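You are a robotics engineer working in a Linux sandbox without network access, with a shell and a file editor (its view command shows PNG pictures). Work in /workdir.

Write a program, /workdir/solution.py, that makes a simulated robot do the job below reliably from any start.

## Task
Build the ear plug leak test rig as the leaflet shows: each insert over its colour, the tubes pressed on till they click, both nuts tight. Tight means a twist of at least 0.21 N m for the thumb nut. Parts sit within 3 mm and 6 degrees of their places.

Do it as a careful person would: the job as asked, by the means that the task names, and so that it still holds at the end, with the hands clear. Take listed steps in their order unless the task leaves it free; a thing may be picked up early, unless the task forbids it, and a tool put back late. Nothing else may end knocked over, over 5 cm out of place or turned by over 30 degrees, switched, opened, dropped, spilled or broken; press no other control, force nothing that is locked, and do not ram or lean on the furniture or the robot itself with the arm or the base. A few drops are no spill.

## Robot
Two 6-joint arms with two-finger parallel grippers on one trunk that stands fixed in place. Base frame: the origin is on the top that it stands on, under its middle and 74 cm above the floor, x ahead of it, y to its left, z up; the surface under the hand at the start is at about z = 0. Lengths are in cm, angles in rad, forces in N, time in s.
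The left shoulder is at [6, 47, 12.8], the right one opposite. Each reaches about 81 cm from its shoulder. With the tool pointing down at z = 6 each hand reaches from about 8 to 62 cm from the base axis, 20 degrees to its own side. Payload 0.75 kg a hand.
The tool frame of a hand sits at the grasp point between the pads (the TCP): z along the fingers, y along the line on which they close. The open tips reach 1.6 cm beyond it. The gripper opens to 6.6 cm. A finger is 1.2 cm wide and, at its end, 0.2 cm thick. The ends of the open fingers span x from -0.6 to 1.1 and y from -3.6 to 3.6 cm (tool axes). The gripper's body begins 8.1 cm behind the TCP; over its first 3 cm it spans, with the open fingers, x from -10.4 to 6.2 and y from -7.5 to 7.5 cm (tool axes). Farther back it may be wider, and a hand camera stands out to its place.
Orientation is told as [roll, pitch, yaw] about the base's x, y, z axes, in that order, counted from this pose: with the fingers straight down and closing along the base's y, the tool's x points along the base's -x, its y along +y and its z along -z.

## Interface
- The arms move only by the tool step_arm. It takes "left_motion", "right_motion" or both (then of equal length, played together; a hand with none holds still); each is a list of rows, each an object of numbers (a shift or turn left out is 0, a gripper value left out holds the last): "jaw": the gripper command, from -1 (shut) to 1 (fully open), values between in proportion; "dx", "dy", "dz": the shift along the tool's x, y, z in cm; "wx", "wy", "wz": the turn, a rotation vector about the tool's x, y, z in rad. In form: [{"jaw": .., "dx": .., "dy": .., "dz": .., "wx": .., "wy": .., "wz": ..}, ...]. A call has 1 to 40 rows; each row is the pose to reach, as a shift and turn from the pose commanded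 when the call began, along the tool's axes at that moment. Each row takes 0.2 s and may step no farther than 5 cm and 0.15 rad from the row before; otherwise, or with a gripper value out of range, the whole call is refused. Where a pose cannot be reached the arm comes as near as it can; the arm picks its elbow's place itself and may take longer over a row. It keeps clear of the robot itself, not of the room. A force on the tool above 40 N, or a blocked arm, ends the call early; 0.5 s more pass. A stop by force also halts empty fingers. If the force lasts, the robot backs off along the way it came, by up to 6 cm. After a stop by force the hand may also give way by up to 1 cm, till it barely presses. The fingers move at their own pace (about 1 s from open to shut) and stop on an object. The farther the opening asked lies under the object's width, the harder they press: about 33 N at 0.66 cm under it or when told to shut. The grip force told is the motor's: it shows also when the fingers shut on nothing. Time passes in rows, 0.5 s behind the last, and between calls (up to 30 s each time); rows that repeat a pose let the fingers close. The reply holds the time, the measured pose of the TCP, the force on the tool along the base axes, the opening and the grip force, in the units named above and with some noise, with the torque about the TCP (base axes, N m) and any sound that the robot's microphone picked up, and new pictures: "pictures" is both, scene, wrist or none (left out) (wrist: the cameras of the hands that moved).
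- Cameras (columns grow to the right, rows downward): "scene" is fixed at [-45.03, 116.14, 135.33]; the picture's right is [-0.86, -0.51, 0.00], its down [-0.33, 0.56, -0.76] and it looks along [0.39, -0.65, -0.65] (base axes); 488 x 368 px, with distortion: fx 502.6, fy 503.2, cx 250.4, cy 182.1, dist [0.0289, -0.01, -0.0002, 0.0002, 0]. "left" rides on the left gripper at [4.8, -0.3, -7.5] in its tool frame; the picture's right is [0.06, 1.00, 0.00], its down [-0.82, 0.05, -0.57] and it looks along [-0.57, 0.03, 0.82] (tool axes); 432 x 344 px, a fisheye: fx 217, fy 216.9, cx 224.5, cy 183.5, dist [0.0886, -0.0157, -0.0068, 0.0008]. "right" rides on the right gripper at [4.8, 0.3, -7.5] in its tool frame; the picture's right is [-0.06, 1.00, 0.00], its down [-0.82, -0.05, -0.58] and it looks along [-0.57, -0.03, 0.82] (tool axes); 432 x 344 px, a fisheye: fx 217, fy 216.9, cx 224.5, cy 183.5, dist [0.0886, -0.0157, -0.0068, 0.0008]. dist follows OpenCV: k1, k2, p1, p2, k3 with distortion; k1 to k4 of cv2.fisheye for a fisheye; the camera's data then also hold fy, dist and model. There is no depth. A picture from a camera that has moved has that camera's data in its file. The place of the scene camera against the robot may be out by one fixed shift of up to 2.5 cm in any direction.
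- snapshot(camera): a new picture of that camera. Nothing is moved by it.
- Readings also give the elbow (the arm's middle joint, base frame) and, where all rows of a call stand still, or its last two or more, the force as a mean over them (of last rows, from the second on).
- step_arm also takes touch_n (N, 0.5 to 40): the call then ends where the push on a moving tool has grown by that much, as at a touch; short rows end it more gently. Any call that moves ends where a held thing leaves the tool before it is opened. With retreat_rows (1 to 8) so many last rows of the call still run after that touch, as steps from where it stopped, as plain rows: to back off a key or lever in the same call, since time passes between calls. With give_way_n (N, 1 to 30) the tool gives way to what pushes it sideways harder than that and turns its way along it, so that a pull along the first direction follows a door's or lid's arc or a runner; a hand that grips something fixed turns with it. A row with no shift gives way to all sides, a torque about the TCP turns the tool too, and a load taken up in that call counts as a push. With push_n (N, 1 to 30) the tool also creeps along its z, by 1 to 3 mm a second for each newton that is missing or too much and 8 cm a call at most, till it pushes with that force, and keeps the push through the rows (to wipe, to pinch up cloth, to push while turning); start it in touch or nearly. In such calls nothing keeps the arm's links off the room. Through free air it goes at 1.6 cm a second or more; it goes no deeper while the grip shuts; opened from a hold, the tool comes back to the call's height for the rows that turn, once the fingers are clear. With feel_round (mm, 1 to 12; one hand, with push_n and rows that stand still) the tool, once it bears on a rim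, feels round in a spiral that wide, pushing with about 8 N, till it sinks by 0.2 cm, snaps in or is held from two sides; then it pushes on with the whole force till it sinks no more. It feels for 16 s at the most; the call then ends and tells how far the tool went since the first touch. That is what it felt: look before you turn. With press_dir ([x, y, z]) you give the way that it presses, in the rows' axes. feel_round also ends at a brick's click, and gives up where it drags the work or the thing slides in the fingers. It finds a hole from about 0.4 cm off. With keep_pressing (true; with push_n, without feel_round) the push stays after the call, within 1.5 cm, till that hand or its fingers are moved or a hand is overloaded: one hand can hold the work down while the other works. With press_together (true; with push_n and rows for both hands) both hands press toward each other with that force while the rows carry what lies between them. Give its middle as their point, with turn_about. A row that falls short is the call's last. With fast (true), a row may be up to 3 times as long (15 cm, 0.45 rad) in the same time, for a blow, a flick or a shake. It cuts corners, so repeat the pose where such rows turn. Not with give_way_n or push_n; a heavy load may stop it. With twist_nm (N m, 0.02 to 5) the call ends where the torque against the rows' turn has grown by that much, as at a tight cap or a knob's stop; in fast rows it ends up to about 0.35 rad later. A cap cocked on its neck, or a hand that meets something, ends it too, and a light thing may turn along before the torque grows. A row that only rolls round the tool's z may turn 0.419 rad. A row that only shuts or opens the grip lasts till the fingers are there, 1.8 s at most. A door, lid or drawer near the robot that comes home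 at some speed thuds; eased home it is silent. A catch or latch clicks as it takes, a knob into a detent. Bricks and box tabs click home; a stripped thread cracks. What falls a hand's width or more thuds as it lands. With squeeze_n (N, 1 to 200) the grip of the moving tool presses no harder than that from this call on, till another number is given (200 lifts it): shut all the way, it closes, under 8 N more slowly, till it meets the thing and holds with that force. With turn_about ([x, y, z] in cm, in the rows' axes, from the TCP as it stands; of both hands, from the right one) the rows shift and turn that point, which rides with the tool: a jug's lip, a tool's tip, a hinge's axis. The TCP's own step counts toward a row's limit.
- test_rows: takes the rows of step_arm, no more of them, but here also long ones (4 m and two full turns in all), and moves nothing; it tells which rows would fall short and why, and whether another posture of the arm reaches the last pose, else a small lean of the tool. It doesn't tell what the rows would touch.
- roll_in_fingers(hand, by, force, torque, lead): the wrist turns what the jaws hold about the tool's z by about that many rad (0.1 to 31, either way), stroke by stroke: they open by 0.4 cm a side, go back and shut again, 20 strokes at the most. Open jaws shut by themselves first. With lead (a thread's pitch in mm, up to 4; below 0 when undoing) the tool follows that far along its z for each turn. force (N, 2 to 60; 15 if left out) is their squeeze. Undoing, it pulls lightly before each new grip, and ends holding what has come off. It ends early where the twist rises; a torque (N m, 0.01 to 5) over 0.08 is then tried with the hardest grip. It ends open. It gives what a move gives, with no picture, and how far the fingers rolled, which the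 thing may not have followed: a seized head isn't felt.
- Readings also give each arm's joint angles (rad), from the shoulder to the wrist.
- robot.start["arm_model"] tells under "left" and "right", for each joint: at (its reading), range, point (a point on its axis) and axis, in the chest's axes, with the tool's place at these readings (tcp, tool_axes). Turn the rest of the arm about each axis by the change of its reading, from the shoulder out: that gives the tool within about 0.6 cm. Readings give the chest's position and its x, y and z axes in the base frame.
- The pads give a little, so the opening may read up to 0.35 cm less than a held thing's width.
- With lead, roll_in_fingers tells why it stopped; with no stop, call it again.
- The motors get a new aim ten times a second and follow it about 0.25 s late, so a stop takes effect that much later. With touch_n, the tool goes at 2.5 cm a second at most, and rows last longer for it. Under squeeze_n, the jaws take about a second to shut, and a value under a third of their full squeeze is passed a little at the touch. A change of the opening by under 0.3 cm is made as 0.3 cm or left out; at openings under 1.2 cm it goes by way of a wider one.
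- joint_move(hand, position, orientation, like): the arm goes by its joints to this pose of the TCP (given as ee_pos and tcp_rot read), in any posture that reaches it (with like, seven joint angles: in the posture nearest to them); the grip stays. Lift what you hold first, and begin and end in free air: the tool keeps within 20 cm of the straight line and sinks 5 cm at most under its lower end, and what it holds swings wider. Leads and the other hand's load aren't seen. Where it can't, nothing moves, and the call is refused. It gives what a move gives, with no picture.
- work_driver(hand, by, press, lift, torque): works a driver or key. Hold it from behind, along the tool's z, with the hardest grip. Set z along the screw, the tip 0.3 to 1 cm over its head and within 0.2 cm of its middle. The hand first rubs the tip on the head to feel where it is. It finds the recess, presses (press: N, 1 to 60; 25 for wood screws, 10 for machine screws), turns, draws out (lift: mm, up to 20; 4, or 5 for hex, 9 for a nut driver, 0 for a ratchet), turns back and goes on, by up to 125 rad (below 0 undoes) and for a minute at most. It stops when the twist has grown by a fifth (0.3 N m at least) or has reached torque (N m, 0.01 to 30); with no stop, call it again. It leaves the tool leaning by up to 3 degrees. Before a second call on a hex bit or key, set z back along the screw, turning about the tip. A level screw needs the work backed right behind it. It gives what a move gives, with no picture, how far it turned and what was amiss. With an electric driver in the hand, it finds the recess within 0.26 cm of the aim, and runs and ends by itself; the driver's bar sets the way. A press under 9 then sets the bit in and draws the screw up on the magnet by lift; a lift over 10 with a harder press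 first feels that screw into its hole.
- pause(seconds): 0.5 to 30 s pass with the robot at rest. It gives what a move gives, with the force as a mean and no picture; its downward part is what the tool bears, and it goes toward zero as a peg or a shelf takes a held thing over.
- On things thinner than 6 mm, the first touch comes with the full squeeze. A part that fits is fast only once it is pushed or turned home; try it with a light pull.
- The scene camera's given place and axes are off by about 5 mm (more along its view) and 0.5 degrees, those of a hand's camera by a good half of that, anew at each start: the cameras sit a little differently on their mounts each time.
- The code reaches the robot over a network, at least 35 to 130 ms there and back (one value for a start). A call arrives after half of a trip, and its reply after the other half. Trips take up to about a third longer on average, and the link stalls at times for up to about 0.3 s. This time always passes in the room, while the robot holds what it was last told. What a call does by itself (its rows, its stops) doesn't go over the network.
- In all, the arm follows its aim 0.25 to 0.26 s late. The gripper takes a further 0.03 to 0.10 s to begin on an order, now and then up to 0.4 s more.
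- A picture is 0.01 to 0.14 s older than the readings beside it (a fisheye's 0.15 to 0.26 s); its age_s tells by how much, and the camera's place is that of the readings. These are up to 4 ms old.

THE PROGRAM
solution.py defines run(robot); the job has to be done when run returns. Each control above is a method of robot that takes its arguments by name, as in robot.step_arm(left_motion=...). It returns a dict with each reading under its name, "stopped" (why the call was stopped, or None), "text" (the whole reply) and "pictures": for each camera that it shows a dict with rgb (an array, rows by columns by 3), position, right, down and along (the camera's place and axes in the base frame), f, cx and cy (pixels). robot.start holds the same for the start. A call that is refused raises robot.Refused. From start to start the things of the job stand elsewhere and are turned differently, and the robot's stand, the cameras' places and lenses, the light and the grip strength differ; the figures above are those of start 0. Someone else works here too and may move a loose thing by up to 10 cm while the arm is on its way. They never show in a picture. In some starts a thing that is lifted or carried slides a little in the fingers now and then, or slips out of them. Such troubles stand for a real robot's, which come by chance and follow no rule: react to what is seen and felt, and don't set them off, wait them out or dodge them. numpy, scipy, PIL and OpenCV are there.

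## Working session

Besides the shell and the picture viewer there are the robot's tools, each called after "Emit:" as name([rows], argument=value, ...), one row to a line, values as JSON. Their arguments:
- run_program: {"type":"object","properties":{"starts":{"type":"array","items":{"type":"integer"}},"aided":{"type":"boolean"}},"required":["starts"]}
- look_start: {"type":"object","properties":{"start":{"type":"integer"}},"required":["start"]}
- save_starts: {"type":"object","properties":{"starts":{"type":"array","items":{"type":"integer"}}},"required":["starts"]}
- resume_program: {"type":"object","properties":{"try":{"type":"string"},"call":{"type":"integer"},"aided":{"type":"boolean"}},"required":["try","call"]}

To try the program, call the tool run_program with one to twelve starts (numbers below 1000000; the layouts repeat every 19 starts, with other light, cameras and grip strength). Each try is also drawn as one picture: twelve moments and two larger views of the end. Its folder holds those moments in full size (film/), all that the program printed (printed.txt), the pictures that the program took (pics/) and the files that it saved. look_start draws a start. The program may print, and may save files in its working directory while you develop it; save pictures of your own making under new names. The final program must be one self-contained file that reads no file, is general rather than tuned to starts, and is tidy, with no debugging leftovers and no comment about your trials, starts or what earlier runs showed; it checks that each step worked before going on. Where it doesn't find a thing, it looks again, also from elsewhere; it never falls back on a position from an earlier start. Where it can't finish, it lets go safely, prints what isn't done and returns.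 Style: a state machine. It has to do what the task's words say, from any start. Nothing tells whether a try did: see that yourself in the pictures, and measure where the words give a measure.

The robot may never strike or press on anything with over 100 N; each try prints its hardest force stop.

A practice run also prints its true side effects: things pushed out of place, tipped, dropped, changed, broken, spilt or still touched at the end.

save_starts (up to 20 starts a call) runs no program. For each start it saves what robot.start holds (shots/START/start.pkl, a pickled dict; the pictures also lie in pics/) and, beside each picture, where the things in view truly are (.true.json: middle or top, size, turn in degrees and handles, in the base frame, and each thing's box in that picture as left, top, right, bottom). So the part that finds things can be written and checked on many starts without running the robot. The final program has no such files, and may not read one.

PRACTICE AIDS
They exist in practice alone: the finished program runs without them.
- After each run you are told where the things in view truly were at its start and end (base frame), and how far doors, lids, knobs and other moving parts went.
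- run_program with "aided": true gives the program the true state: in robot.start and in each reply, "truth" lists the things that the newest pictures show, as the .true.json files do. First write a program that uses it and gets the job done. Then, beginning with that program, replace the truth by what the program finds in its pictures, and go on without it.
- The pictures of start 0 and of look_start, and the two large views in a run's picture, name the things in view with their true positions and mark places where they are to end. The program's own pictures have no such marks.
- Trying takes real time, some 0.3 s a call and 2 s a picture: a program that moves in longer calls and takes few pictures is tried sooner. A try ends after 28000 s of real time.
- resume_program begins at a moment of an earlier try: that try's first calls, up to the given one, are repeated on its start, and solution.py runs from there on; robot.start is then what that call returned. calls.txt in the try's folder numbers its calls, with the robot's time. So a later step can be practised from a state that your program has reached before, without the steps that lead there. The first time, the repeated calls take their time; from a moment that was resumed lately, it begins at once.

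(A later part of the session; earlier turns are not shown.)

Emit:
run_program(starts=[197,198,199,200,201,202,203,204,205,206,207,208])

```text
start 197: the program ran to its end; ended at 1777 s after 829 calls; force stops 0; side effects: none; picture: runs/106_start197/film.png
truly, at the start (base frame, cm): leak rig base middle [28.0, -4.0, 9.5], turned -90.0 degrees; drip tray middle [17.9, -11.7, 1.3], turned -88.0 degrees; deck plate middle [30.4, 34.3, 0.5], turned -21.0 degrees; canal insert middle [33.4, -20.3, 2.2], turned 55.0 degrees; canal insert middle [38.4, -6.2, 2.2], turned 108.0 degrees; canal insert middle [16.6, 9.1, 2.2], turned -113.0 degrees; clamp bar middle [28.8, -36.4, 0.6], turned -66.0 degrees; water tube middle [7.7, -17.5, 1.5], turned -54.0 degrees; water tube middle [10.3, -30.9, 1.5], turned -164.0 degrees; water tube middle [37.6, 3.9, 1.5], turned 150.0 degrees; thumb nut middle [9.0, 0.5, 0.8], turned 174.0 degrees; thumb nut middle [31.7, 22.4, 0.8], turned -148.0 degrees; leak rig leaflet middle [54.1, -5.1, 13.3], turned -95.0 degrees
truly, at the end (base frame, cm): leak rig base middle [28.1, -3.9, 9.5], turned -91.0 degrees; drip tray middle [28.1, -4.0, 2.9], turned -91.0 degrees; deck plate middle [28.0, -3.9, 6.1], turned -92.0 degrees; canal insert middle [28.1, 1.2, 7.8], turned 76.0 degrees; canal insert middle [28.0, -3.9, 7.8], turned 121.0 degrees; canal insert middle [27.9, -9.1, 7.8], turned -138.0 degrees; clamp bar middle [28.0, -3.9, 16.4], turned -91.0 degrees; water tube middle [28.1, 1.2, 11.8], turned 29.0 degrees; water tube middle [28.1, -4.0, 11.8], turned -121.0 degrees; water tube middle [27.9, -9.1, 11.8], turned -165.0 degrees; thumb nut middle [27.8, -13.7, 17.7], turned 145.0 degrees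; thumb nut middle [28.3, 5.9, 17.7], turned 176.0 degrees; teal swim shirt middle [28.3, 62.0, 3.0], its own corners (two of the hem, then the upper outer ends) [[20.6, 64.1, 0.2], [27.2, 59.1, 0.5], [27.1, 53.4, 0.1], [22.8, 70.9, 0.1]], the middle of its top edge [38.1, 59.5, 0.9], 18% lying open
The rig is built.

start 198: the program ran to its end; ended at 3872 s after 1496 calls; force stops 0; side effects: none; picture: runs/106_start198/film.png
truly, at the start (base frame, cm): leak rig base middle [31.9, -7.9, 9.5], turned -88.0 degrees; drip tray middle [22.5, -9.0, 1.3], turned -90.0 degrees; deck plate middle [26.2, 11.2, 0.5], turned 8.0 degrees; canal insert middle [42.7, -17.2, 2.2], turned -153.0 degrees; canal insert middle [38.9, -26.4, 2.2], turned -15.0 degrees; canal insert middle [27.9, 24.5, 2.2], turned 68.0 degrees; clamp bar middle [34.4, -38.4, 0.6], turned -9.0 degrees; water tube middle [27.4, -27.4, 1.5], turned -51.0 degrees; water tube middle [11.4, -29.5, 1.5], turned 131.0 degrees; water tube middle [15.1, -22.4, 1.5], turned -80.0 degrees; thumb nut middle [13.4, -14.4, 0.8], turned -53.0 degrees; thumb nut middle [9.6, 6.2, 0.8], turned 91.0 degrees; teal swim shirt middle [33.3, 57.0, 3.0], its own corners (two of the hem, then the upper outer ends) [[25.6, 59.1, 0.2], [32.2, 54.1, 0.5], [32.1, 48.4, 0.1], [27.8, 65.9, 0.1]], the middle of its top edge [43.2, 54.5, 0.9], 18% lying open; leak rig leaflet middle [57.9, -4.0, 13.3], turned -91.0 degrees
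truly, at the end (base frame, cm): leak rig base middle [32.2, -5.2, 9.5], turned -89.0 degrees; drip tray middle [32.3, -5.2, 2.9], turned -89.0 degrees; deck plate middle [32.2, -5.2, 6.1], turned 91.0 degrees; canal insert middle [32.1, 0.0, 7.8], turned 91.0 degrees; canal insert middle [32.2, -5.1, 7.8], turned -12.0 degrees; canal insert middle [32.3, -10.4, 7.8], turned 67.0 degrees; clamp bar middle [32.2, -5.1, 16.4], turned 91.0 degrees; water tube middle [32.3, -10.4, 11.8], turned 9.0 degrees; water tube middle [32.2, -5.1, 11.8], turned -116.0 degrees; water tube middle [32.1, 0.0, 11.8], turned 46.0 degrees; thumb nut middle [32.1, 4.6, 17.7], turned -134.0 degrees; thumb nut middle [32.4, -15.0, 17.7], turned 2.0 degrees; teal swim shirt middle [33.3, 57.0, 3.0], its own corners (two of the hem, then the upper outer ends) [[25.6, 59.1, 0.2], [32.2, 54.1, 0.5], [32.1, 48.4, 0.1], [27.8, 65.9, 0.1]], the middle of its top edge [43.2, 54.5, 0.9], 18% lying open
Setback (fit the tray at x = 0.0): the grey tube is nowhere to be seen
Setback (fit the tray at x = 0.0): the grey tube is nowhere to be seen
Setback (fit the deck at x = 0.0): the grey tube is nowhere to be seen
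Setback (fit the deck at x = 0.0): the grey tube is nowhere to be seen
Setback (fit the blue insert at x = -5.2): the grey tube is nowhere to be seen
Setback (fit the orange insert at x = 0.0): the part is not where it was
Setback (fit the nut at x = -9.8): the arm has stopped (stopped in row 12 (left hand): the held thing left the tool; the commanded pose is now the measured one)
The rig is built.

start 199: the program ran to its end; ended at 2035 s after 900 calls; force stops 0; side effects: none; picture: runs/106_start199/film.png
truly, at the start (base frame, cm): leak rig base middle [27.1, -4.5, 9.5], turned -89.0 degrees; drip tray middle [16.4, -13.2, 1.3], turned -100.0 degrees; deck plate middle [33.6, 29.0, 0.5], turned -83.0 degrees; canal insert middle [29.8, -35.3, 2.2], turned 169.0 degrees; canal insert middle [-0.9, -15.7, 2.2], turned 7.0 degrees; canal insert middle [25.8, 14.0, 2.2], turned -164.0 degrees; clamp bar middle [44.9, -35.1, 0.6], turned 104.0 degrees; water tube middle [38.9, 5.8, 1.5], turned -18.0 degrees; water tube middle [12.8, -27.3, 1.5], turned -86.0 degrees; water tube middle [31.8, -27.3, 1.5], turned 148.0 degrees; thumb nut middle [-1.7, 7.8, 0.8], turned -173.0 degrees; thumb nut middle [12.5, 12.6, 0.8], turned -175.0 degrees; teal swim shirt middle [28.3, 62.0, 3.0], its own corners (two of the hem, then the upper outer ends) [[20.6, 64.1, 0.2], [27.2, 59.1, 0.5], [27.1, 53.4, 0.1], [22.8, 70.9, 0.1]], the middle of its top edge [38.1, 59.5, 0.9], 18% lying open
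truly, at the end (base frame, cm): leak rig base middle [27.0, -4.4, 9.5], turned -89.0 degrees; drip tray middle [27.2, -4.3, 2.9], turned -89.0 degrees; deck plate middle [27.1, -4.4, 6.1], turned -89.0 degrees; canal insert middle [27.0, 0.8, 7.8], turned 57.0 degrees; canal insert middle [27.1, -4.4, 7.8], turned 8.0 degrees; canal insert middle [27.2, -9.6, 7.8], turned 125.0 degrees; clamp bar middle [27.0, -4.4, 16.4], turned -89.0 degrees; water tube middle [27.2, -9.6, 11.8], turned 15.0 degrees; water tube middle [27.0, 0.8, 11.8], turned -150.0 degrees; water tube middle [27.1, -4.4, 11.8], turned 63.0 degrees; thumb nut middle [27.1, -14.2, 17.7], turned -84.0 degrees; thumb nut middle [26.9, 5.4, 17.7], turned 84.0 degrees; teal swim shirt middle [28.3, 62.0, 3.0], its own corners (two of the hem, then the upper outer ends) [[20.6, 64.1, 0.2], [27.2, 59.1, 0.5], [27.1, 53.4, 0.1], [22.8, 70.9, 0.1]], the middle of its top edge [38.1, 59.5, 0.9], 18% lying open
Setback (fit the tube at x = -5.2): the part is not where it was
The rig is built.

start 200: the program ran to its end; ended at 1882 s after 872 calls; force stops 0; side effects: none; picture: runs/106_start200/film.png
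truly, at the start (base frame, cm): leak rig base middle [28.8, 0.0, 9.5], turned -92.0 degrees; drip tray middle [13.6, -12.1, 1.3], turned 61.0 degrees; deck plate middle [31.0, 19.8, 0.5], turned -7.0 degrees; canal insert middle [20.7, -23.8, 2.2], turned 100.0 degrees; canal insert middle [20.2, -29.7, 2.2], turned -89.0 degrees; canal insert middle [9.5, 1.7, 2.2], turned -158.0 degrees; clamp bar middle [37.6, -29.2, 0.6], turned 1.0 degrees; water tube middle [17.7, 2.9, 1.5], turned 107.0 degrees; water tube middle [11.3, -26.9, 1.5], turned -68.0 degrees; water tube middle [41.1, -1.6, 1.5], turned -14.0 degrees; thumb nut middle [16.2, 9.2, 0.8], turned -164.0 degrees; thumb nut middle [33.8, 30.0, 0.8], turned -112.0 degrees; leak rig leaflet middle [55.4, -4.0, 13.3], turned -90.0 degrees
truly, at the end (base frame, cm): leak rig base middle [28.6, 0.1, 9.5], turned -93.0 degrees; drip tray middle [28.6, 0.3, 3.0], turned 87.0 degrees; deck plate middle [28.5, 0.2, 6.1], turned -93.0 degrees; canal insert middle [28.7, 5.3, 7.8], turned 74.0 degrees; canal insert middle [28.6, 0.1, 7.8], turned 171.0 degrees; canal insert middle [28.3, -5.0, 7.8], turned -139.0 degrees; clamp bar middle [28.6, 0.1, 16.4], turned 87.0 degrees; water tube middle [28.3, -5.0, 11.8], turned -173.0 degrees; water tube middle [28.7, 5.3, 11.8], turned 27.0 degrees; water tube middle [28.6, 0.1, 11.8], turned -124.0 degrees; thumb nut middle [29.1, 9.9, 17.7], turned 165.0 degrees; thumb nut middle [28.0, -9.7, 17.7], turned 93.0 degrees; teal swim shirt middle [28.3, 62.0, 3.0], its own corners (two of the hem, then the upper outer ends) [[20.6, 64.1, 0.2], [27.2, 59.1, 0.5], [27.1, 53.4, 0.1], [22.8, 70.9, 0.1]], the middle of its top edge [38.2, 59.5, 0.9], 18% lying open
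The rig is built.

start 201: the program ran to its end; ended at 1966 s after 844 calls; force stops 0; side effects: none; picture: runs/106_start201/film.png
truly, at the start (base frame, cm): leak rig base middle [27.5, -0.9, 9.5], turned -86.0 degrees; drip tray middle [17.5, -4.0, 1.3], turned -90.0 degrees; deck plate middle [23.8, 20.7, 0.5], turned 160.0 degrees; canal insert middle [25.2, -18.2, 2.2], turned -79.0 degrees; canal insert middle [35.9, -23.7, 2.2], turned -121.0 degrees; canal insert middle [41.4, 30.0, 2.2], turned -80.0 degrees; clamp bar middle [28.1, -39.9, 0.6], turned -20.0 degrees; water tube middle [9.1, -23.4, 1.5], turned -176.0 degrees; water tube middle [7.1, -10.4, 1.5], turned -50.0 degrees; water tube middle [37.9, 0.7, 1.5], turned 176.0 degrees; thumb nut middle [19.2, 33.7, 0.8], turned 57.0 degrees; thumb nut middle [10.2, -2.8, 0.8], turned 1.0 degrees; leak rig leaflet middle [53.8, -11.1, 13.3], turned -95.0 degrees
truly, at the end (base frame, cm): leak rig base middle [27.5, -1.0, 9.5], turned -86.0 degrees; drip tray middle [27.5, -1.0, 2.9], turned -86.0 degrees; deck plate middle [27.5, -1.0, 6.1], turned 93.0 degrees; canal insert middle [27.2, 4.2, 7.8], turned -3.0 degrees; canal insert middle [27.5, -1.0, 7.8], turned -64.0 degrees; canal insert middle [27.7, -6.1, 7.8], turned -165.0 degrees; clamp bar middle [27.5, -1.0, 16.4], turned 94.0 degrees; water tube middle [27.5, -1.0, 11.8], turned -117.0 degrees; water tube middle [27.2, 4.2, 11.8], turned 28.0 degrees; water tube middle [27.7, -6.1, 11.8], turned -11.0 degrees; thumb nut middle [28.1, -10.8, 17.7], turned -52.0 degrees; thumb nut middle [26.9, 8.8, 17.7], turned -68.0 degrees; teal swim shirt middle [28.3, 62.0, 3.0], its own corners (two of the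 hem, then the upper outer ends) [[20.6, 64.1, 0.2], [27.2, 59.1, 0.5], [27.1, 53.4, 0.1], [22.8, 70.9, 0.1]], the middle of its top edge [38.1, 59.5, 0.9], 18% lying open; leak rig leaflet middle [53.8, -11.1, 13.3], turned -95.0 degrees
Setback (fit the tray at x = 0.0): the fingers did not close on the part
The rig is built.

start 202: the program ran to its end; ended at 1861 s after 843 calls; force stops 0; side effects: none; picture: runs/106_start202/film.png
truly, at the start (base frame, cm): leak rig base middle [28.4, 3.1, 9.5], turned -85.0 degrees; drip tray middle [15.1, -6.9, 1.3], turned -105.0 degrees; deck plate middle [40.1, 1.7, 0.5], turned 84.0 degrees; canal insert middle [19.9, -22.3, 2.2], turned 29.0 degrees; canal insert middle [12.5, -31.6, 2.2], turned 145.0 degrees; canal insert middle [17.7, 14.8, 2.2], turned -137.0 degrees; clamp bar middle [33.0, -28.5, 0.6], turned 0.0 degrees; water tube middle [26.3, -37.8, 1.5], turned -47.0 degrees; water tube middle [40.1, -36.9, 1.5], turned 2.0 degrees; water tube middle [36.0, -19.8, 1.5], turned -136.0 degrees; thumb nut middle [20.8, 30.9, 0.8], turned -6.0 degrees; thumb nut middle [8.3, 6.9, 0.8], turned -58.0 degrees; leak rig leaflet middle [55.4, -4.0, 13.3], turned -90.0 degrees
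truly, at the end (base frame, cm): leak rig base middle [28.4, 3.1, 9.5], turned -85.0 degrees; drip tray middle [28.3, 3.1, 2.9], turned -85.0 degrees; deck plate middle [28.3, 3.2, 6.1], turned 95.0 degrees; canal insert middle [27.9, 8.3, 7.8], turned 10.0 degrees; canal insert middle [28.3, 3.2, 7.8], turned -63.0 degrees; canal insert middle [28.8, -2.0, 7.8], turned -23.0 degrees; clamp bar middle [28.3, 3.1, 16.4], turned 95.0 degrees; water tube middle [28.3, 3.2, 11.8], turned -43.0 degrees; water tube middle [27.9, 8.3, 11.8], turned -149.0 degrees; water tube middle [28.8, -2.0, 11.8], turned 18.0 degrees; thumb nut middle [29.2, -6.7, 17.7], turned 65.0 degrees; thumb nut middle [27.5, 12.9, 17.7], turned -144.0 degrees; teal swim shirt middle [28.3, 62.0, 3.0], its own corners (two of the hem, then the upper outer ends) [[20.6, 64.1, 0.2], [27.2, 59.1, 0.5], [27.1, 53.4, 0.1], [22.8, 70.9, 0.1]], the middle of its top edge [38.1, 59.5, 0.9], 18% lying open
Setback (fit the orange insert at x = 0.0): the part is not where it was
Setback (fit the bar at x = 0.0): the arm has stopped (stopped in row 11 (right hand): the held thing left the tool; the commanded pose is now the measured one)
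The rig is built.

start 203: the program ran to its end; ended at 1932 s after 852 calls; force stops 0; side effects: none; picture: runs/106_start203/film.png
truly, at the start (base frame, cm): leak rig base middle [32.3, -2.6, 9.5], turned -91.0 degrees; drip tray middle [21.5, 5.5, 1.3], turned -96.0 degrees; deck plate middle [12.1, 30.8, 0.5], turned -15.0 degrees; canal insert middle [38.8, -29.4, 2.2], turned 108.0 degrees; canal insert middle [44.9, -0.4, 2.2], turned 162.0 degrees; canal insert middle [42.7, -8.2, 2.2], turned -65.0 degrees; clamp bar middle [39.0, -39.8, 0.6], turned 11.0 degrees; water tube middle [22.2, -19.6, 1.5], turned 12.0 degrees; water tube middle [11.3, -6.9, 1.5], turned -78.0 degrees; water tube middle [35.7, -21.7, 1.5], turned -92.0 degrees; thumb nut middle [44.1, 9.4, 0.8], turned 98.0 degrees; thumb nut middle [12.4, 9.0, 0.8], turned -10.0 degrees; teal swim shirt middle [33.3, 62.0, 3.0], its own corners (two of the hem, then the upper outer ends) [[25.6, 64.1, 0.2], [32.2, 59.1, 0.5], [32.1, 53.4, 0.1], [27.8, 70.9, 0.1]], the middle of its top edge [43.1, 59.5, 0.9], 18% lying open
truly, at the end (base frame, cm): leak rig base middle [32.4, -2.5, 9.5], turned -93.0 degrees; drip tray middle [32.4, -2.5, 2.9], turned -94.0 degrees; deck plate middle [32.4, -2.5, 6.1], turned -93.0 degrees; canal insert middle [32.7, 2.7, 7.8], turned 145.0 degrees; canal insert middle [32.4, -2.4, 7.8], turned -159.0 degrees; canal insert middle [32.2, -7.7, 7.8], turned -52.0 degrees; clamp bar middle [32.4, -2.5, 16.4], turned 87.0 degrees; water tube middle [32.7, 2.7, 11.8], turned -159.0 degrees; water tube middle [32.4, -2.5, 11.8], turned 57.0 degrees; water tube middle [32.2, -7.7, 11.8], turned -164.0 degrees; thumb nut middle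 [31.9, -12.3, 17.7], turned -33.0 degrees; thumb nut middle [33.0, 7.3, 17.7], turned 4.0 degrees; teal swim shirt middle [33.3, 62.0, 3.0], its own corners (two of the hem, then the upper outer ends) [[25.6, 64.1, 0.2], [32.2, 59.1, 0.5], [32.1, 53.4, 0.1], [27.8, 70.9, 0.1]], the middle of its top edge [43.1, 59.5, 0.9], 18% lying open
Setback (fit the tube at x = 0.0): the part is not where it was
Setback (fit the bar at x = 0.0): the part is not where it was
The rig is built.

start 204: the program ran to its end; ended at 1816 s after 828 calls; force stops 0; side effects: none; picture: runs/106_start204/film.png
truly, at the start (base frame, cm): leak rig base middle [34.0, 2.4, 9.5], turned 101.0 degrees; drip tray middle [22.5, -9.0, 1.3], turned -90.0 degrees; deck plate middle [26.6, 20.3, 0.5], turned 176.0 degrees; canal insert middle [22.8, -38.9, 2.2], turned -82.0 degrees; canal insert middle [30.7, -18.0, 2.2], turned -23.0 degrees; canal insert middle [10.8, -3.5, 2.2], turned -160.0 degrees; clamp bar middle [43.3, -42.2, 0.6], turned -40.0 degrees; water tube middle [43.7, -24.2, 1.5], turned 152.0 degrees; water tube middle [14.3, -17.9, 1.5], turned -62.0 degrees; water tube middle [46.1, -13.8, 1.5], turned -50.0 degrees; thumb nut middle [28.3, 30.8, 0.8], turned -78.0 degrees; thumb nut middle [22.5, 6.7, 0.8], turned -107.0 degrees; teal swim shirt middle [33.3, 57.0, 3.0], its own corners (two of the hem, then the upper outer ends) [[25.6, 59.1, 0.2], [32.2, 54.1, 0.5], [32.1, 48.4, 0.1], [27.8, 65.9, 0.1]], the middle of its top edge [43.2, 54.5, 0.9], 18% lying open; leak rig leaflet middle [60.4, -9.0, 13.3], turned -90.0 degrees
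truly, at the end (base frame, cm): leak rig base middle [34.1, 2.5, 9.5], turned 101.0 degrees; drip tray middle [34.2, 2.4, 2.9], turned -79.0 degrees; deck plate middle [34.2, 2.4, 6.1], turned 101.0 degrees; canal insert middle [35.1, -2.7, 7.8], turned 26.0 degrees; canal insert middle [34.2, 2.4, 7.8], turned 22.0 degrees; canal insert middle [33.2, 7.5, 7.8], turned -159.0 degrees; clamp bar middle [34.2, 2.5, 16.4], turned 101.0 degrees; water tube middle [34.2, 2.4, 11.8], turned -110.0 degrees; water tube middle [35.1, -2.7, 11.8], turned -124.0 degrees; water tube middle [33.2, 7.5, 11.8], turned -9.0 degrees; thumb nut middle [32.3, 12.1, 17.7], turned 147.0 degrees; thumb nut middle [36.0, -7.2, 17.7], turned 99.0 degrees; teal swim shirt middle [33.3, 57.0, 3.0], its own corners (two of the hem, then the upper outer ends) [[25.6, 59.1, 0.2], [32.2, 54.1, 0.5], [32.1, 48.4, 0.1], [27.8, 65.9, 0.1]], the middle of its top edge [43.2, 54.5, 0.9], 18% lying open
The rig is built.

start 205: the program ran to its end; ended at 1894 s after 832 calls; force stops 0; side effects: none; picture: runs/106_start205/film.png
truly, at the start (base frame, cm): leak rig base middle [33.0, -4.0, 9.5], turned -90.0 degrees; drip tray middle [23.9, -5.2, 1.3], turned -91.0 degrees; deck plate middle [41.0, 32.5, 0.5], turned -7.0 degrees; canal insert middle [20.8, -19.1, 2.2], turned 16.0 degrees; canal insert middle [13.2, -19.3, 2.2], turned 19.0 degrees; canal insert middle [45.3, 11.3, 2.2], turned -154.0 degrees; clamp bar middle [39.5, -32.3, 0.6], turned -13.0 degrees; water tube middle [12.7, -31.3, 1.5], turned -153.0 degrees; water tube middle [37.2, -23.8, 1.5], turned -77.0 degrees; water tube middle [44.3, -0.8, 1.5], turned -95.0 degrees; thumb nut middle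 [27.1, 14.5, 0.8], turned -55.0 degrees; thumb nut middle [15.7, 0.5, 0.8], turned -35.0 degrees; teal swim shirt middle [33.3, 62.0, 3.0], its own corners (two of the hem, then the upper outer ends) [[25.6, 64.1, 0.2], [32.2, 59.1, 0.5], [32.1, 53.4, 0.1], [27.8, 70.9, 0.1]], the middle of its top edge [43.1, 59.5, 0.9], 18% lying open; leak rig leaflet middle [60.4, -4.0, 13.3], turned -90.0 degrees
truly, at the end (base frame, cm): leak rig base middle [33.0, -3.7, 9.5], turned -91.0 degrees; drip tray middle [32.8, -3.7, 2.9], turned -91.0 degrees; deck plate middle [33.0, -3.7, 6.1], turned -91.0 degrees; canal insert middle [33.1, 1.5, 7.8], turned 7.0 degrees; canal insert middle [33.0, -3.7, 7.8], turned -32.0 degrees; canal insert middle [32.9, -8.9, 7.8], turned 151.0 degrees; clamp bar middle [33.0, -3.7, 16.4], turned 89.0 degrees; water tube middle [33.1, 1.5, 11.8], turned -151.0 degrees; water tube middle [33.0, -3.7, 11.8], turned -122.0 degrees; water tube middle [32.9, -8.9, 11.8], turned -166.0 degrees; thumb nut middle [32.7, -13.5, 17.7], turned -135.0 degrees; thumb nut middle [33.2, 6.1, 17.7], turned -34.0 degrees; teal swim shirt middle [33.3, 62.0, 3.0], its own corners (two of the hem, then the upper outer ends) [[25.6, 64.1, 0.2], [32.2, 59.1, 0.5], [32.1, 53.4, 0.1], [27.8, 70.9, 0.1]], the middle of its top edge [43.1, 59.5, 0.9], 18% lying open
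The rig is built.

start 206: the program ran to its end; ended at 1919 s after 889 calls; force stops 0; side effects: none; picture: runs/106_start206/film.png
truly, at the start (base frame, cm): leak rig base middle [31.3, -0.8, 9.5], turned -105.0 degrees; drip tray middle [12.7, 1.5, 1.3], turned 55.0 degrees; deck plate middle [30.1, 17.2, 0.5], turned 2.0 degrees; canal insert middle [37.8, -35.8, 2.2], turned -95.0 degrees; canal insert middle [18.4, -35.4, 2.2], turned -58.0 degrees; canal insert middle [23.6, 25.9, 2.2], turned -3.0 degrees; clamp bar middle [35.9, -28.6, 0.6], turned 0.0 degrees; water tube middle [26.6, -41.1, 1.5], turned 32.0 degrees; water tube middle [5.7, -21.9, 1.5], turned 90.0 degrees; water tube middle [17.0, -19.8, 1.5], turned -49.0 degrees; thumb nut middle [35.1, 27.5, 0.8], turned 171.0 degrees; thumb nut middle [11.8, 22.4, 0.8], turned -46.0 degrees; teal swim shirt middle [28.3, 62.0, 3.0], its own corners (two of the hem, then the upper outer ends) [[20.6, 64.1, 0.2], [27.2, 59.1, 0.5], [27.1, 53.4, 0.1], [22.8, 70.9, 0.1]], the middle of its top edge [38.1, 59.5, 0.9], 18% lying open
truly, at the end (base frame, cm): leak rig base middle [31.2, -0.5, 9.5], turned -105.0 degrees; drip tray middle [31.2, -0.6, 2.9], turned 75.0 degrees; deck plate middle [31.1, -0.5, 6.1], turned -105.0 degrees; canal insert middle [32.5, 4.5, 7.8], turned -71.0 degrees; canal insert middle [31.1, -0.6, 7.8], turned -161.0 degrees; canal insert middle [29.8, -5.6, 7.8], turned -14.0 degrees; clamp bar middle [31.2, -0.6, 16.4], turned 75.0 degrees; water tube middle [32.5, 4.5, 11.8], turned -165.0 degrees; water tube middle [31.1, -0.6, 11.8], turned -73.0 degrees; water tube middle [29.8, -5.6, 11.8], turned 1.0 degrees; thumb nut middle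 [33.8, 8.9, 17.7], turned 56.0 degrees; thumb nut middle [28.6, -10.0, 17.7], turned -135.0 degrees; teal swim shirt middle [28.3, 62.0, 3.0], its own corners (two of the hem, then the upper outer ends) [[20.6, 64.1, 0.2], [27.2, 59.1, 0.5], [27.1, 53.4, 0.1], [22.8, 70.9, 0.1]], the middle of its top edge [38.1, 59.5, 0.9], 18% lying open
Setback (fit the deck at x = 0.0): the fingers did not close on the part
The rig is built.

start 207: the program ran to its end; ended at 1948 s after 892 calls; force stops 0; side effects: none; picture: runs/106_start207/film.png
truly, at the start (base frame, cm): leak rig base middle [27.7, -1.9, 9.5], turned -96.0 degrees; drip tray middle [14.6, -0.6, 1.3], turned -67.0 degrees; deck plate middle [29.4, 15.5, 0.5], turned 2.0 degrees; canal insert middle [9.6, -20.1, 2.2], turned -12.0 degrees; canal insert middle [34.7, -20.9, 2.2], turned -36.0 degrees; canal insert middle [16.3, -15.1, 2.2], turned 6.0 degrees; clamp bar middle [30.0, -30.3, 0.6], turned 3.0 degrees; water tube middle [42.1, -21.6, 1.5], turned 160.0 degrees; water tube middle [11.2, -31.0, 1.5], turned 55.0 degrees; water tube middle [40.1, -1.0, 1.5], turned 23.0 degrees; thumb nut middle [22.2, 24.8, 0.8], turned -154.0 degrees; thumb nut middle [6.9, 22.2, 0.8], turned 124.0 degrees; leak rig leaflet middle [55.4, -4.0, 13.3], turned -90.0 degrees
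truly, at the end (base frame, cm): leak rig base middle [27.7, -1.5, 9.5], turned -96.0 degrees; drip tray middle [27.8, -1.4, 2.9], turned -96.0 degrees; deck plate middle [27.7, -1.6, 6.1], turned -96.0 degrees; canal insert middle [28.2, 3.6, 7.8], turned -77.0 degrees; canal insert middle [27.7, -1.5, 7.8], turned 9.0 degrees; canal insert middle [27.1, -6.7, 7.8], turned -14.0 degrees; clamp bar middle [27.7, -1.5, 16.4], turned 84.0 degrees; water tube middle [28.2, 3.6, 11.8], turned 23.0 degrees; water tube middle [27.7, -1.5, 11.8], turned 59.0 degrees; water tube middle [27.1, -6.7, 11.8], turned 10.0 degrees; thumb nut middle [28.8, 8.2, 17.7], turned 112.0 degrees; thumb nut middle [26.7, -11.2, 17.7], turned 75.0 degrees; teal swim shirt middle [28.3, 62.0, 3.0], its own corners (two of the hem, then the upper outer ends) [[20.6, 64.1, 0.2], [27.2, 59.1, 0.5], [27.1, 53.4, 0.1], [22.8, 70.9, 0.1]], the middle of its top edge [38.2, 59.5, 0.9], 18% lying open
The rig is built.

start 208: the program ran to its end; ended at 1960 s after 903 calls; force stops 0; side effects: none; picture: runs/106_start208/film.png
truly, at the start (base frame, cm): leak rig base middle [33.0, -9.0, 9.5], turned -90.0 degrees; drip tray middle [3.2, -28.1, 1.3], turned 49.0 degrees; deck plate middle [31.4, 14.6, 0.5], turned 23.0 degrees; canal insert middle [23.1, -10.4, 2.2], turned 69.0 degrees; canal insert middle [13.0, -3.2, 2.2], turned -12.0 degrees; canal insert middle [46.0, -1.3, 2.2], turned -176.0 degrees; clamp bar middle [36.9, -31.8, 0.6], turned -3.0 degrees; water tube middle [23.8, -44.9, 1.5], turned 167.0 degrees; water tube middle [44.5, -39.2, 1.5], turned -85.0 degrees; water tube middle [43.8, -18.8, 1.5], turned -71.0 degrees; thumb nut middle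 [24.4, 27.7, 0.8], turned 160.0 degrees; thumb nut middle [12.4, 3.6, 0.8], turned 144.0 degrees; leak rig leaflet middle [60.4, -9.0, 13.3], turned -90.0 degrees
truly, at the end (base frame, cm): leak rig base middle [31.3, -5.6, 9.5], turned -92.0 degrees; drip tray middle [31.4, -5.5, 2.9], turned 88.0 degrees; deck plate middle [31.2, -5.5, 6.1], turned -92.0 degrees; canal insert middle [31.3, -0.4, 7.8], turned 1.0 degrees; canal insert middle [31.2, -5.6, 7.8], turned -12.0 degrees; canal insert middle [31.1, -10.7, 7.8], turned 134.0 degrees; clamp bar middle [31.3, -5.6, 16.4], turned 89.0 degrees; water tube middle [31.3, -0.4, 11.8], turned -148.0 degrees; water tube middle [31.2, -5.6, 11.8], turned 52.0 degrees; water tube middle [31.1, -10.7, 11.8], turned 18.0 degrees; thumb nut middle [31.5, 4.2, 17.7], turned 74.0 degrees; thumb nut middle [31.0, -15.4, 17.7], turned 47.0 degrees; teal swim shirt middle [33.3, 57.0, 3.0], its own corners (two of the hem, then the upper outer ends) [[25.6, 59.1, 0.2], [32.2, 54.1, 0.5], [32.1, 48.4, 0.1], [27.8, 65.9, 0.1]], the middle of its top edge [43.1, 54.5, 0.9], 18% lying open
Setback (fit the tube at x = 0.0): the part is not where it was
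The rig is built.
```

```bash
cd /workdir && ls runs/106_start197 runs/106_start197/film && ls runs/106_start197/pics | tail -4 && python -c "
from PIL import Image
import glob
for f in sorted(glob.glob('runs/106_start197/film/*'))[-3:]+['runs/106_start197/film.png']: print(f,Image.open(f).size)"; md5sum solution.py runs/106_start197/solution.py
```

```text
runs/106_start197:
calls.txt
film
film.png
pics
printed.txt
solution.py

runs/106_start197/film:
00_0s.png
01_51s.png
02_86s.png
03_164s.png
04_269s.png
05_427s.png
06_598s.png
07_818s.png
08_1009s.png
09_1246s.png
10_1463s.png
11_1777s.png
805_right.json
805_right.png
878_left.json
878_left.png
runs/106_start197/film/09_1246s.png (640, 400)
runs/106_start197/film/10_1463s.png (640, 400)
runs/106_start197/film/11_1777s.png (640, 400)
runs/106_start197/film.png (1280, 1000)
3ebbeb287ca58cf2e28d9d63fd3f11e9  solution.py
3ebbeb287ca58cf2e28d9d63fd3f11e9  runs/106_start197/solution.py
```

View /workdir/runs/106_start198/film.png

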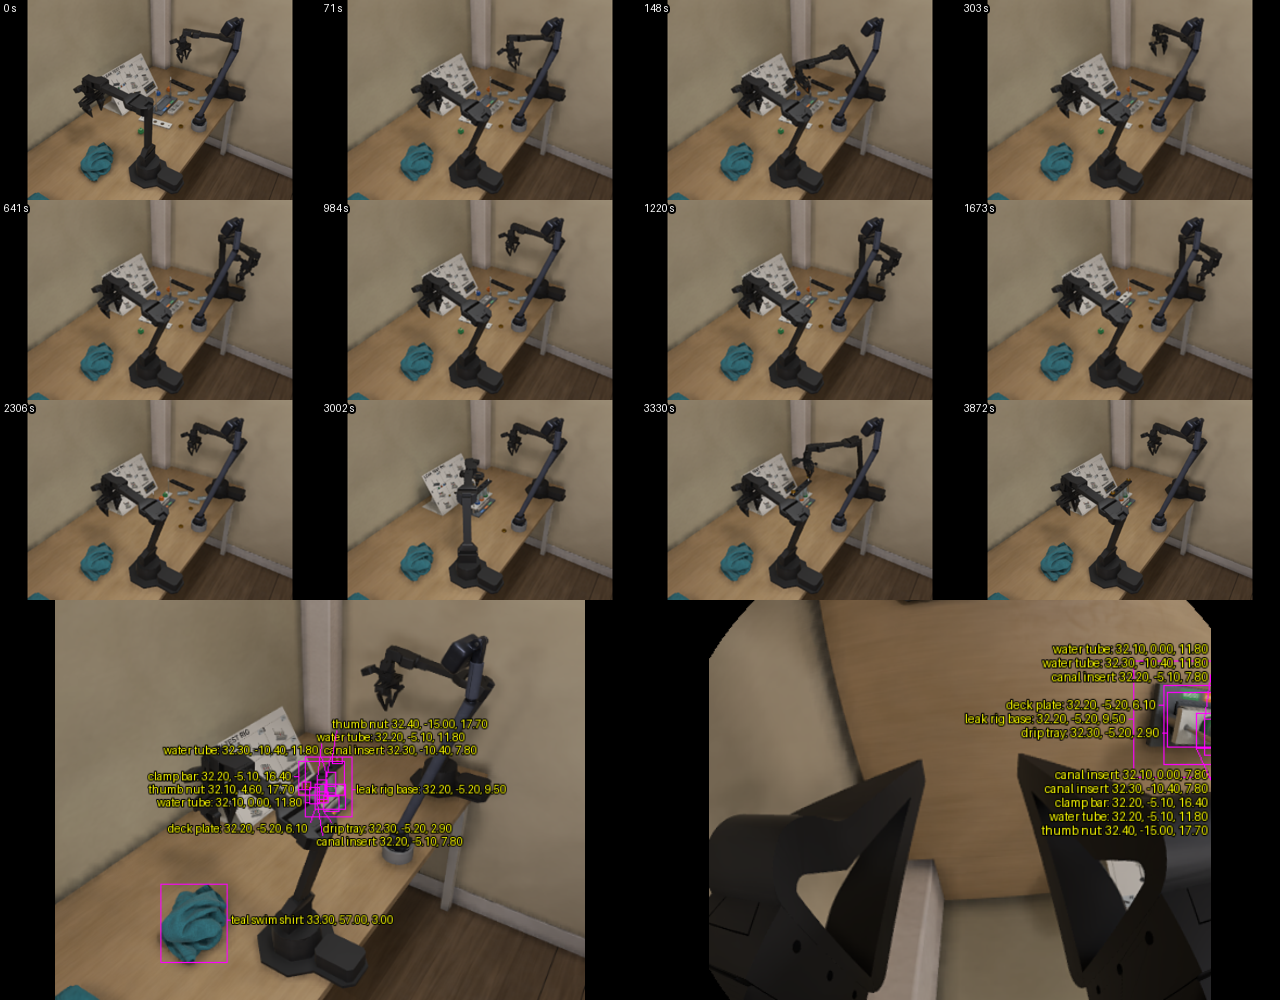

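```bash
cd /workdir && python - <<'E'
import cv2,glob,json,numpy as np,re
B={197:(28.1,-3.9),198:(32.2,-5.2),199:(27,-4.4),200:(28.6,.1),201:(27.5,-1),202:(28.4,3.1),203:(32.4,-2.5),204:(34.1,2.5),205:(33,-3.7),206:(31.2,-.5),207:(27.7,-1.5),208:(31.3,-5.6)}
ims=[]
for s,(x,y) in B.items():
    fs=sorted(glob.glob(f'runs/106_start{s}/pics/*.png'),key=lambda f:int(re.findall(r'(\d+)_',f.split('/')[-1])[0]))
    fs=[f for f in fs if 'scene' not in f];best=(-1,None)
    for f in fs[int(len(fs)*(0.6 if s==198 else 0.42)):]:
        im=cv2.imread(f);h=cv2.cvtColor(im,cv2.COLOR_BGR2HSV);sat=(h[...,1]>110)&(h[...,2]>45);sc=[];pts=[]
        for lo,hi in((104,125),(50,80)):
            m=(sat&(h[...,0]>=lo)&(h[...,0]<=hi)).astype(np.uint8);m=cv2.morphologyEx(m,cv2.MORPH_CLOSE,np.ones((5,5)))
            n,l,st,c=cv2.connectedComponentsWithStats(m);o=np.argsort(-st[1:,4])[:2]+1
            sc.append(st[o[1],4] if len(o)>1 else 0);pts+=list(c[o])
        if min(sc)>best[0]: best=(min(sc),f,np.mean(pts,0) if pts else (200,170))
    im=cv2.copyMakeBorder(cv2.imread(best[1]),110,110,110,110,0);u=np.int32(best[2])+110
    c=cv2.resize(im[u[1]-100:u[1]+100,u[0]-110:u[0]+110],(385,350));c=(255*(c/255.)**0.75).astype(np.uint8)
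    cv2.putText(c,'%d %s'%(s,best[1].split('/')[-1]),(4,16),0,0.55,(0,255,255));ims.append(c)
cv2.imwrite('dev/m.png',np.vstack([np.hstack(ims[i:i+4]) for i in (0,4,8)]))
E
grep -n "#" solution.py | grep -i "start [0-9]\|trial\|earlier\|run [0-9]\|debug\|todo:" ; grep -n -i "earlier\|debug\|pickle\|open(" solution.py; sed -n 1,8p solution.py
```

```text
769:        """The thing has moved or may have: its earlier sightings no longer place it."""
914:            earlier, body.sightings = body.sightings, []
916:            body.sightings = body.sightings or earlier
"""Builds the ear plug leak test rig: tray, deck, inserts, tubes, clamp bar, thumb nuts.

The hand cameras fit outline models of the parts; the same fits calibrate both arms. Every part
goes through one state machine: find, plan, grasp, carry, seat, release, check.
Lengths are in cm, angles in rad, forces in N. Poses are 4 x 4 matrices in the base frame.
"""
import copy
import itertools
```

View /workdir/dev/m.png

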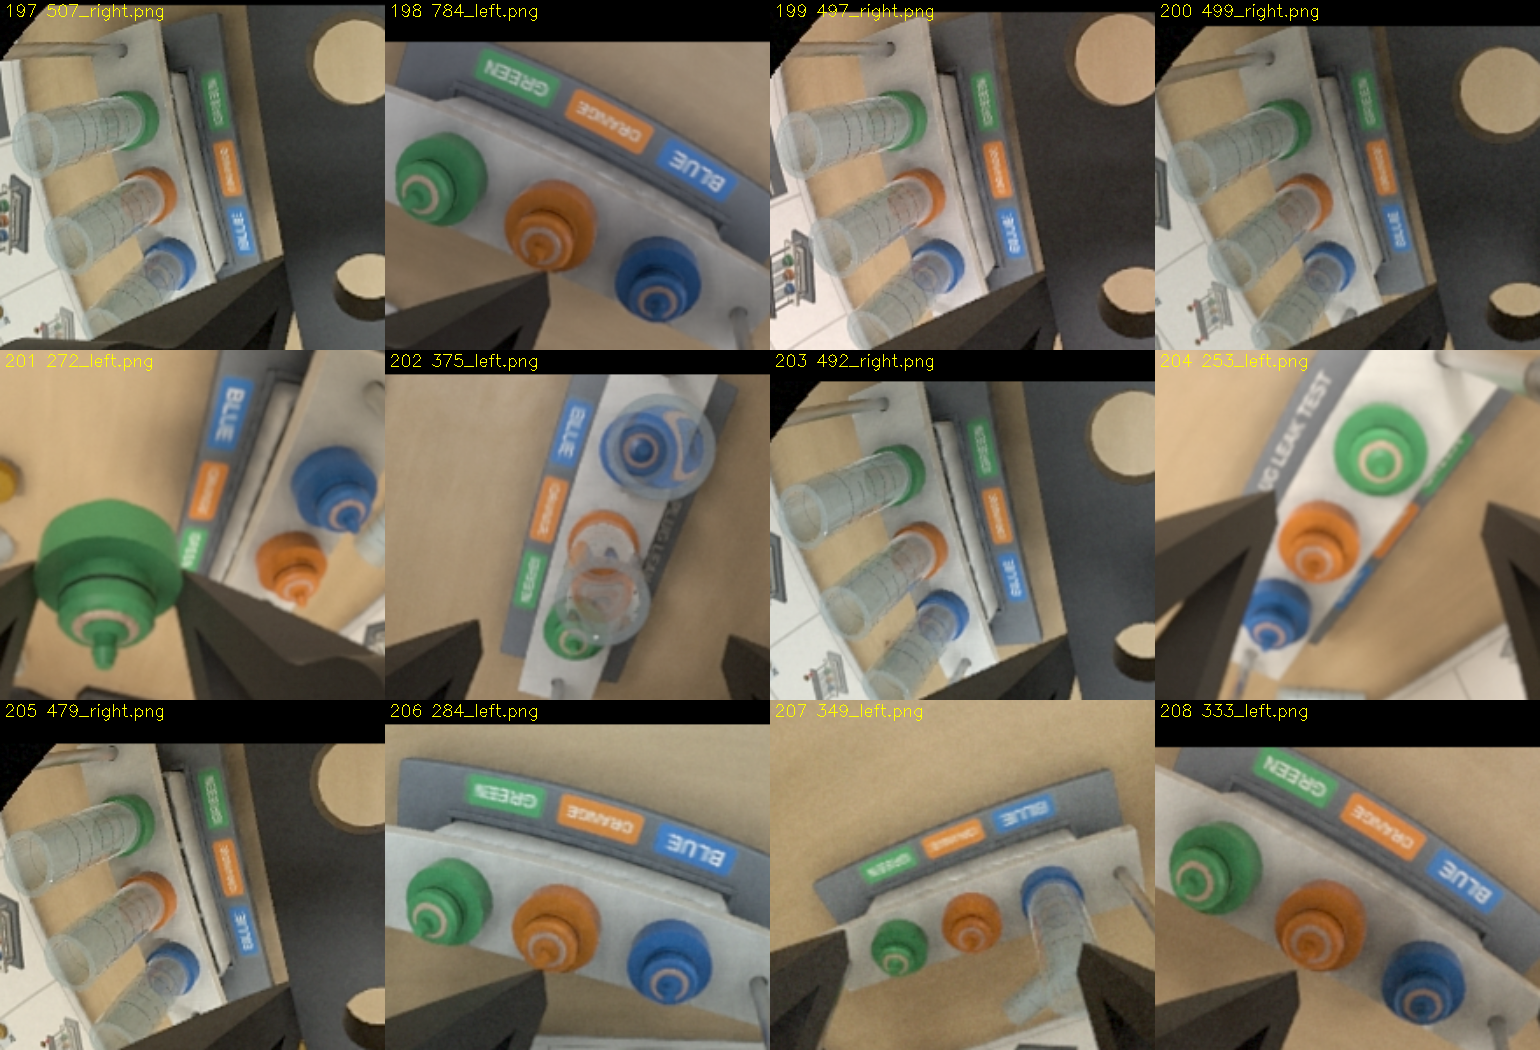

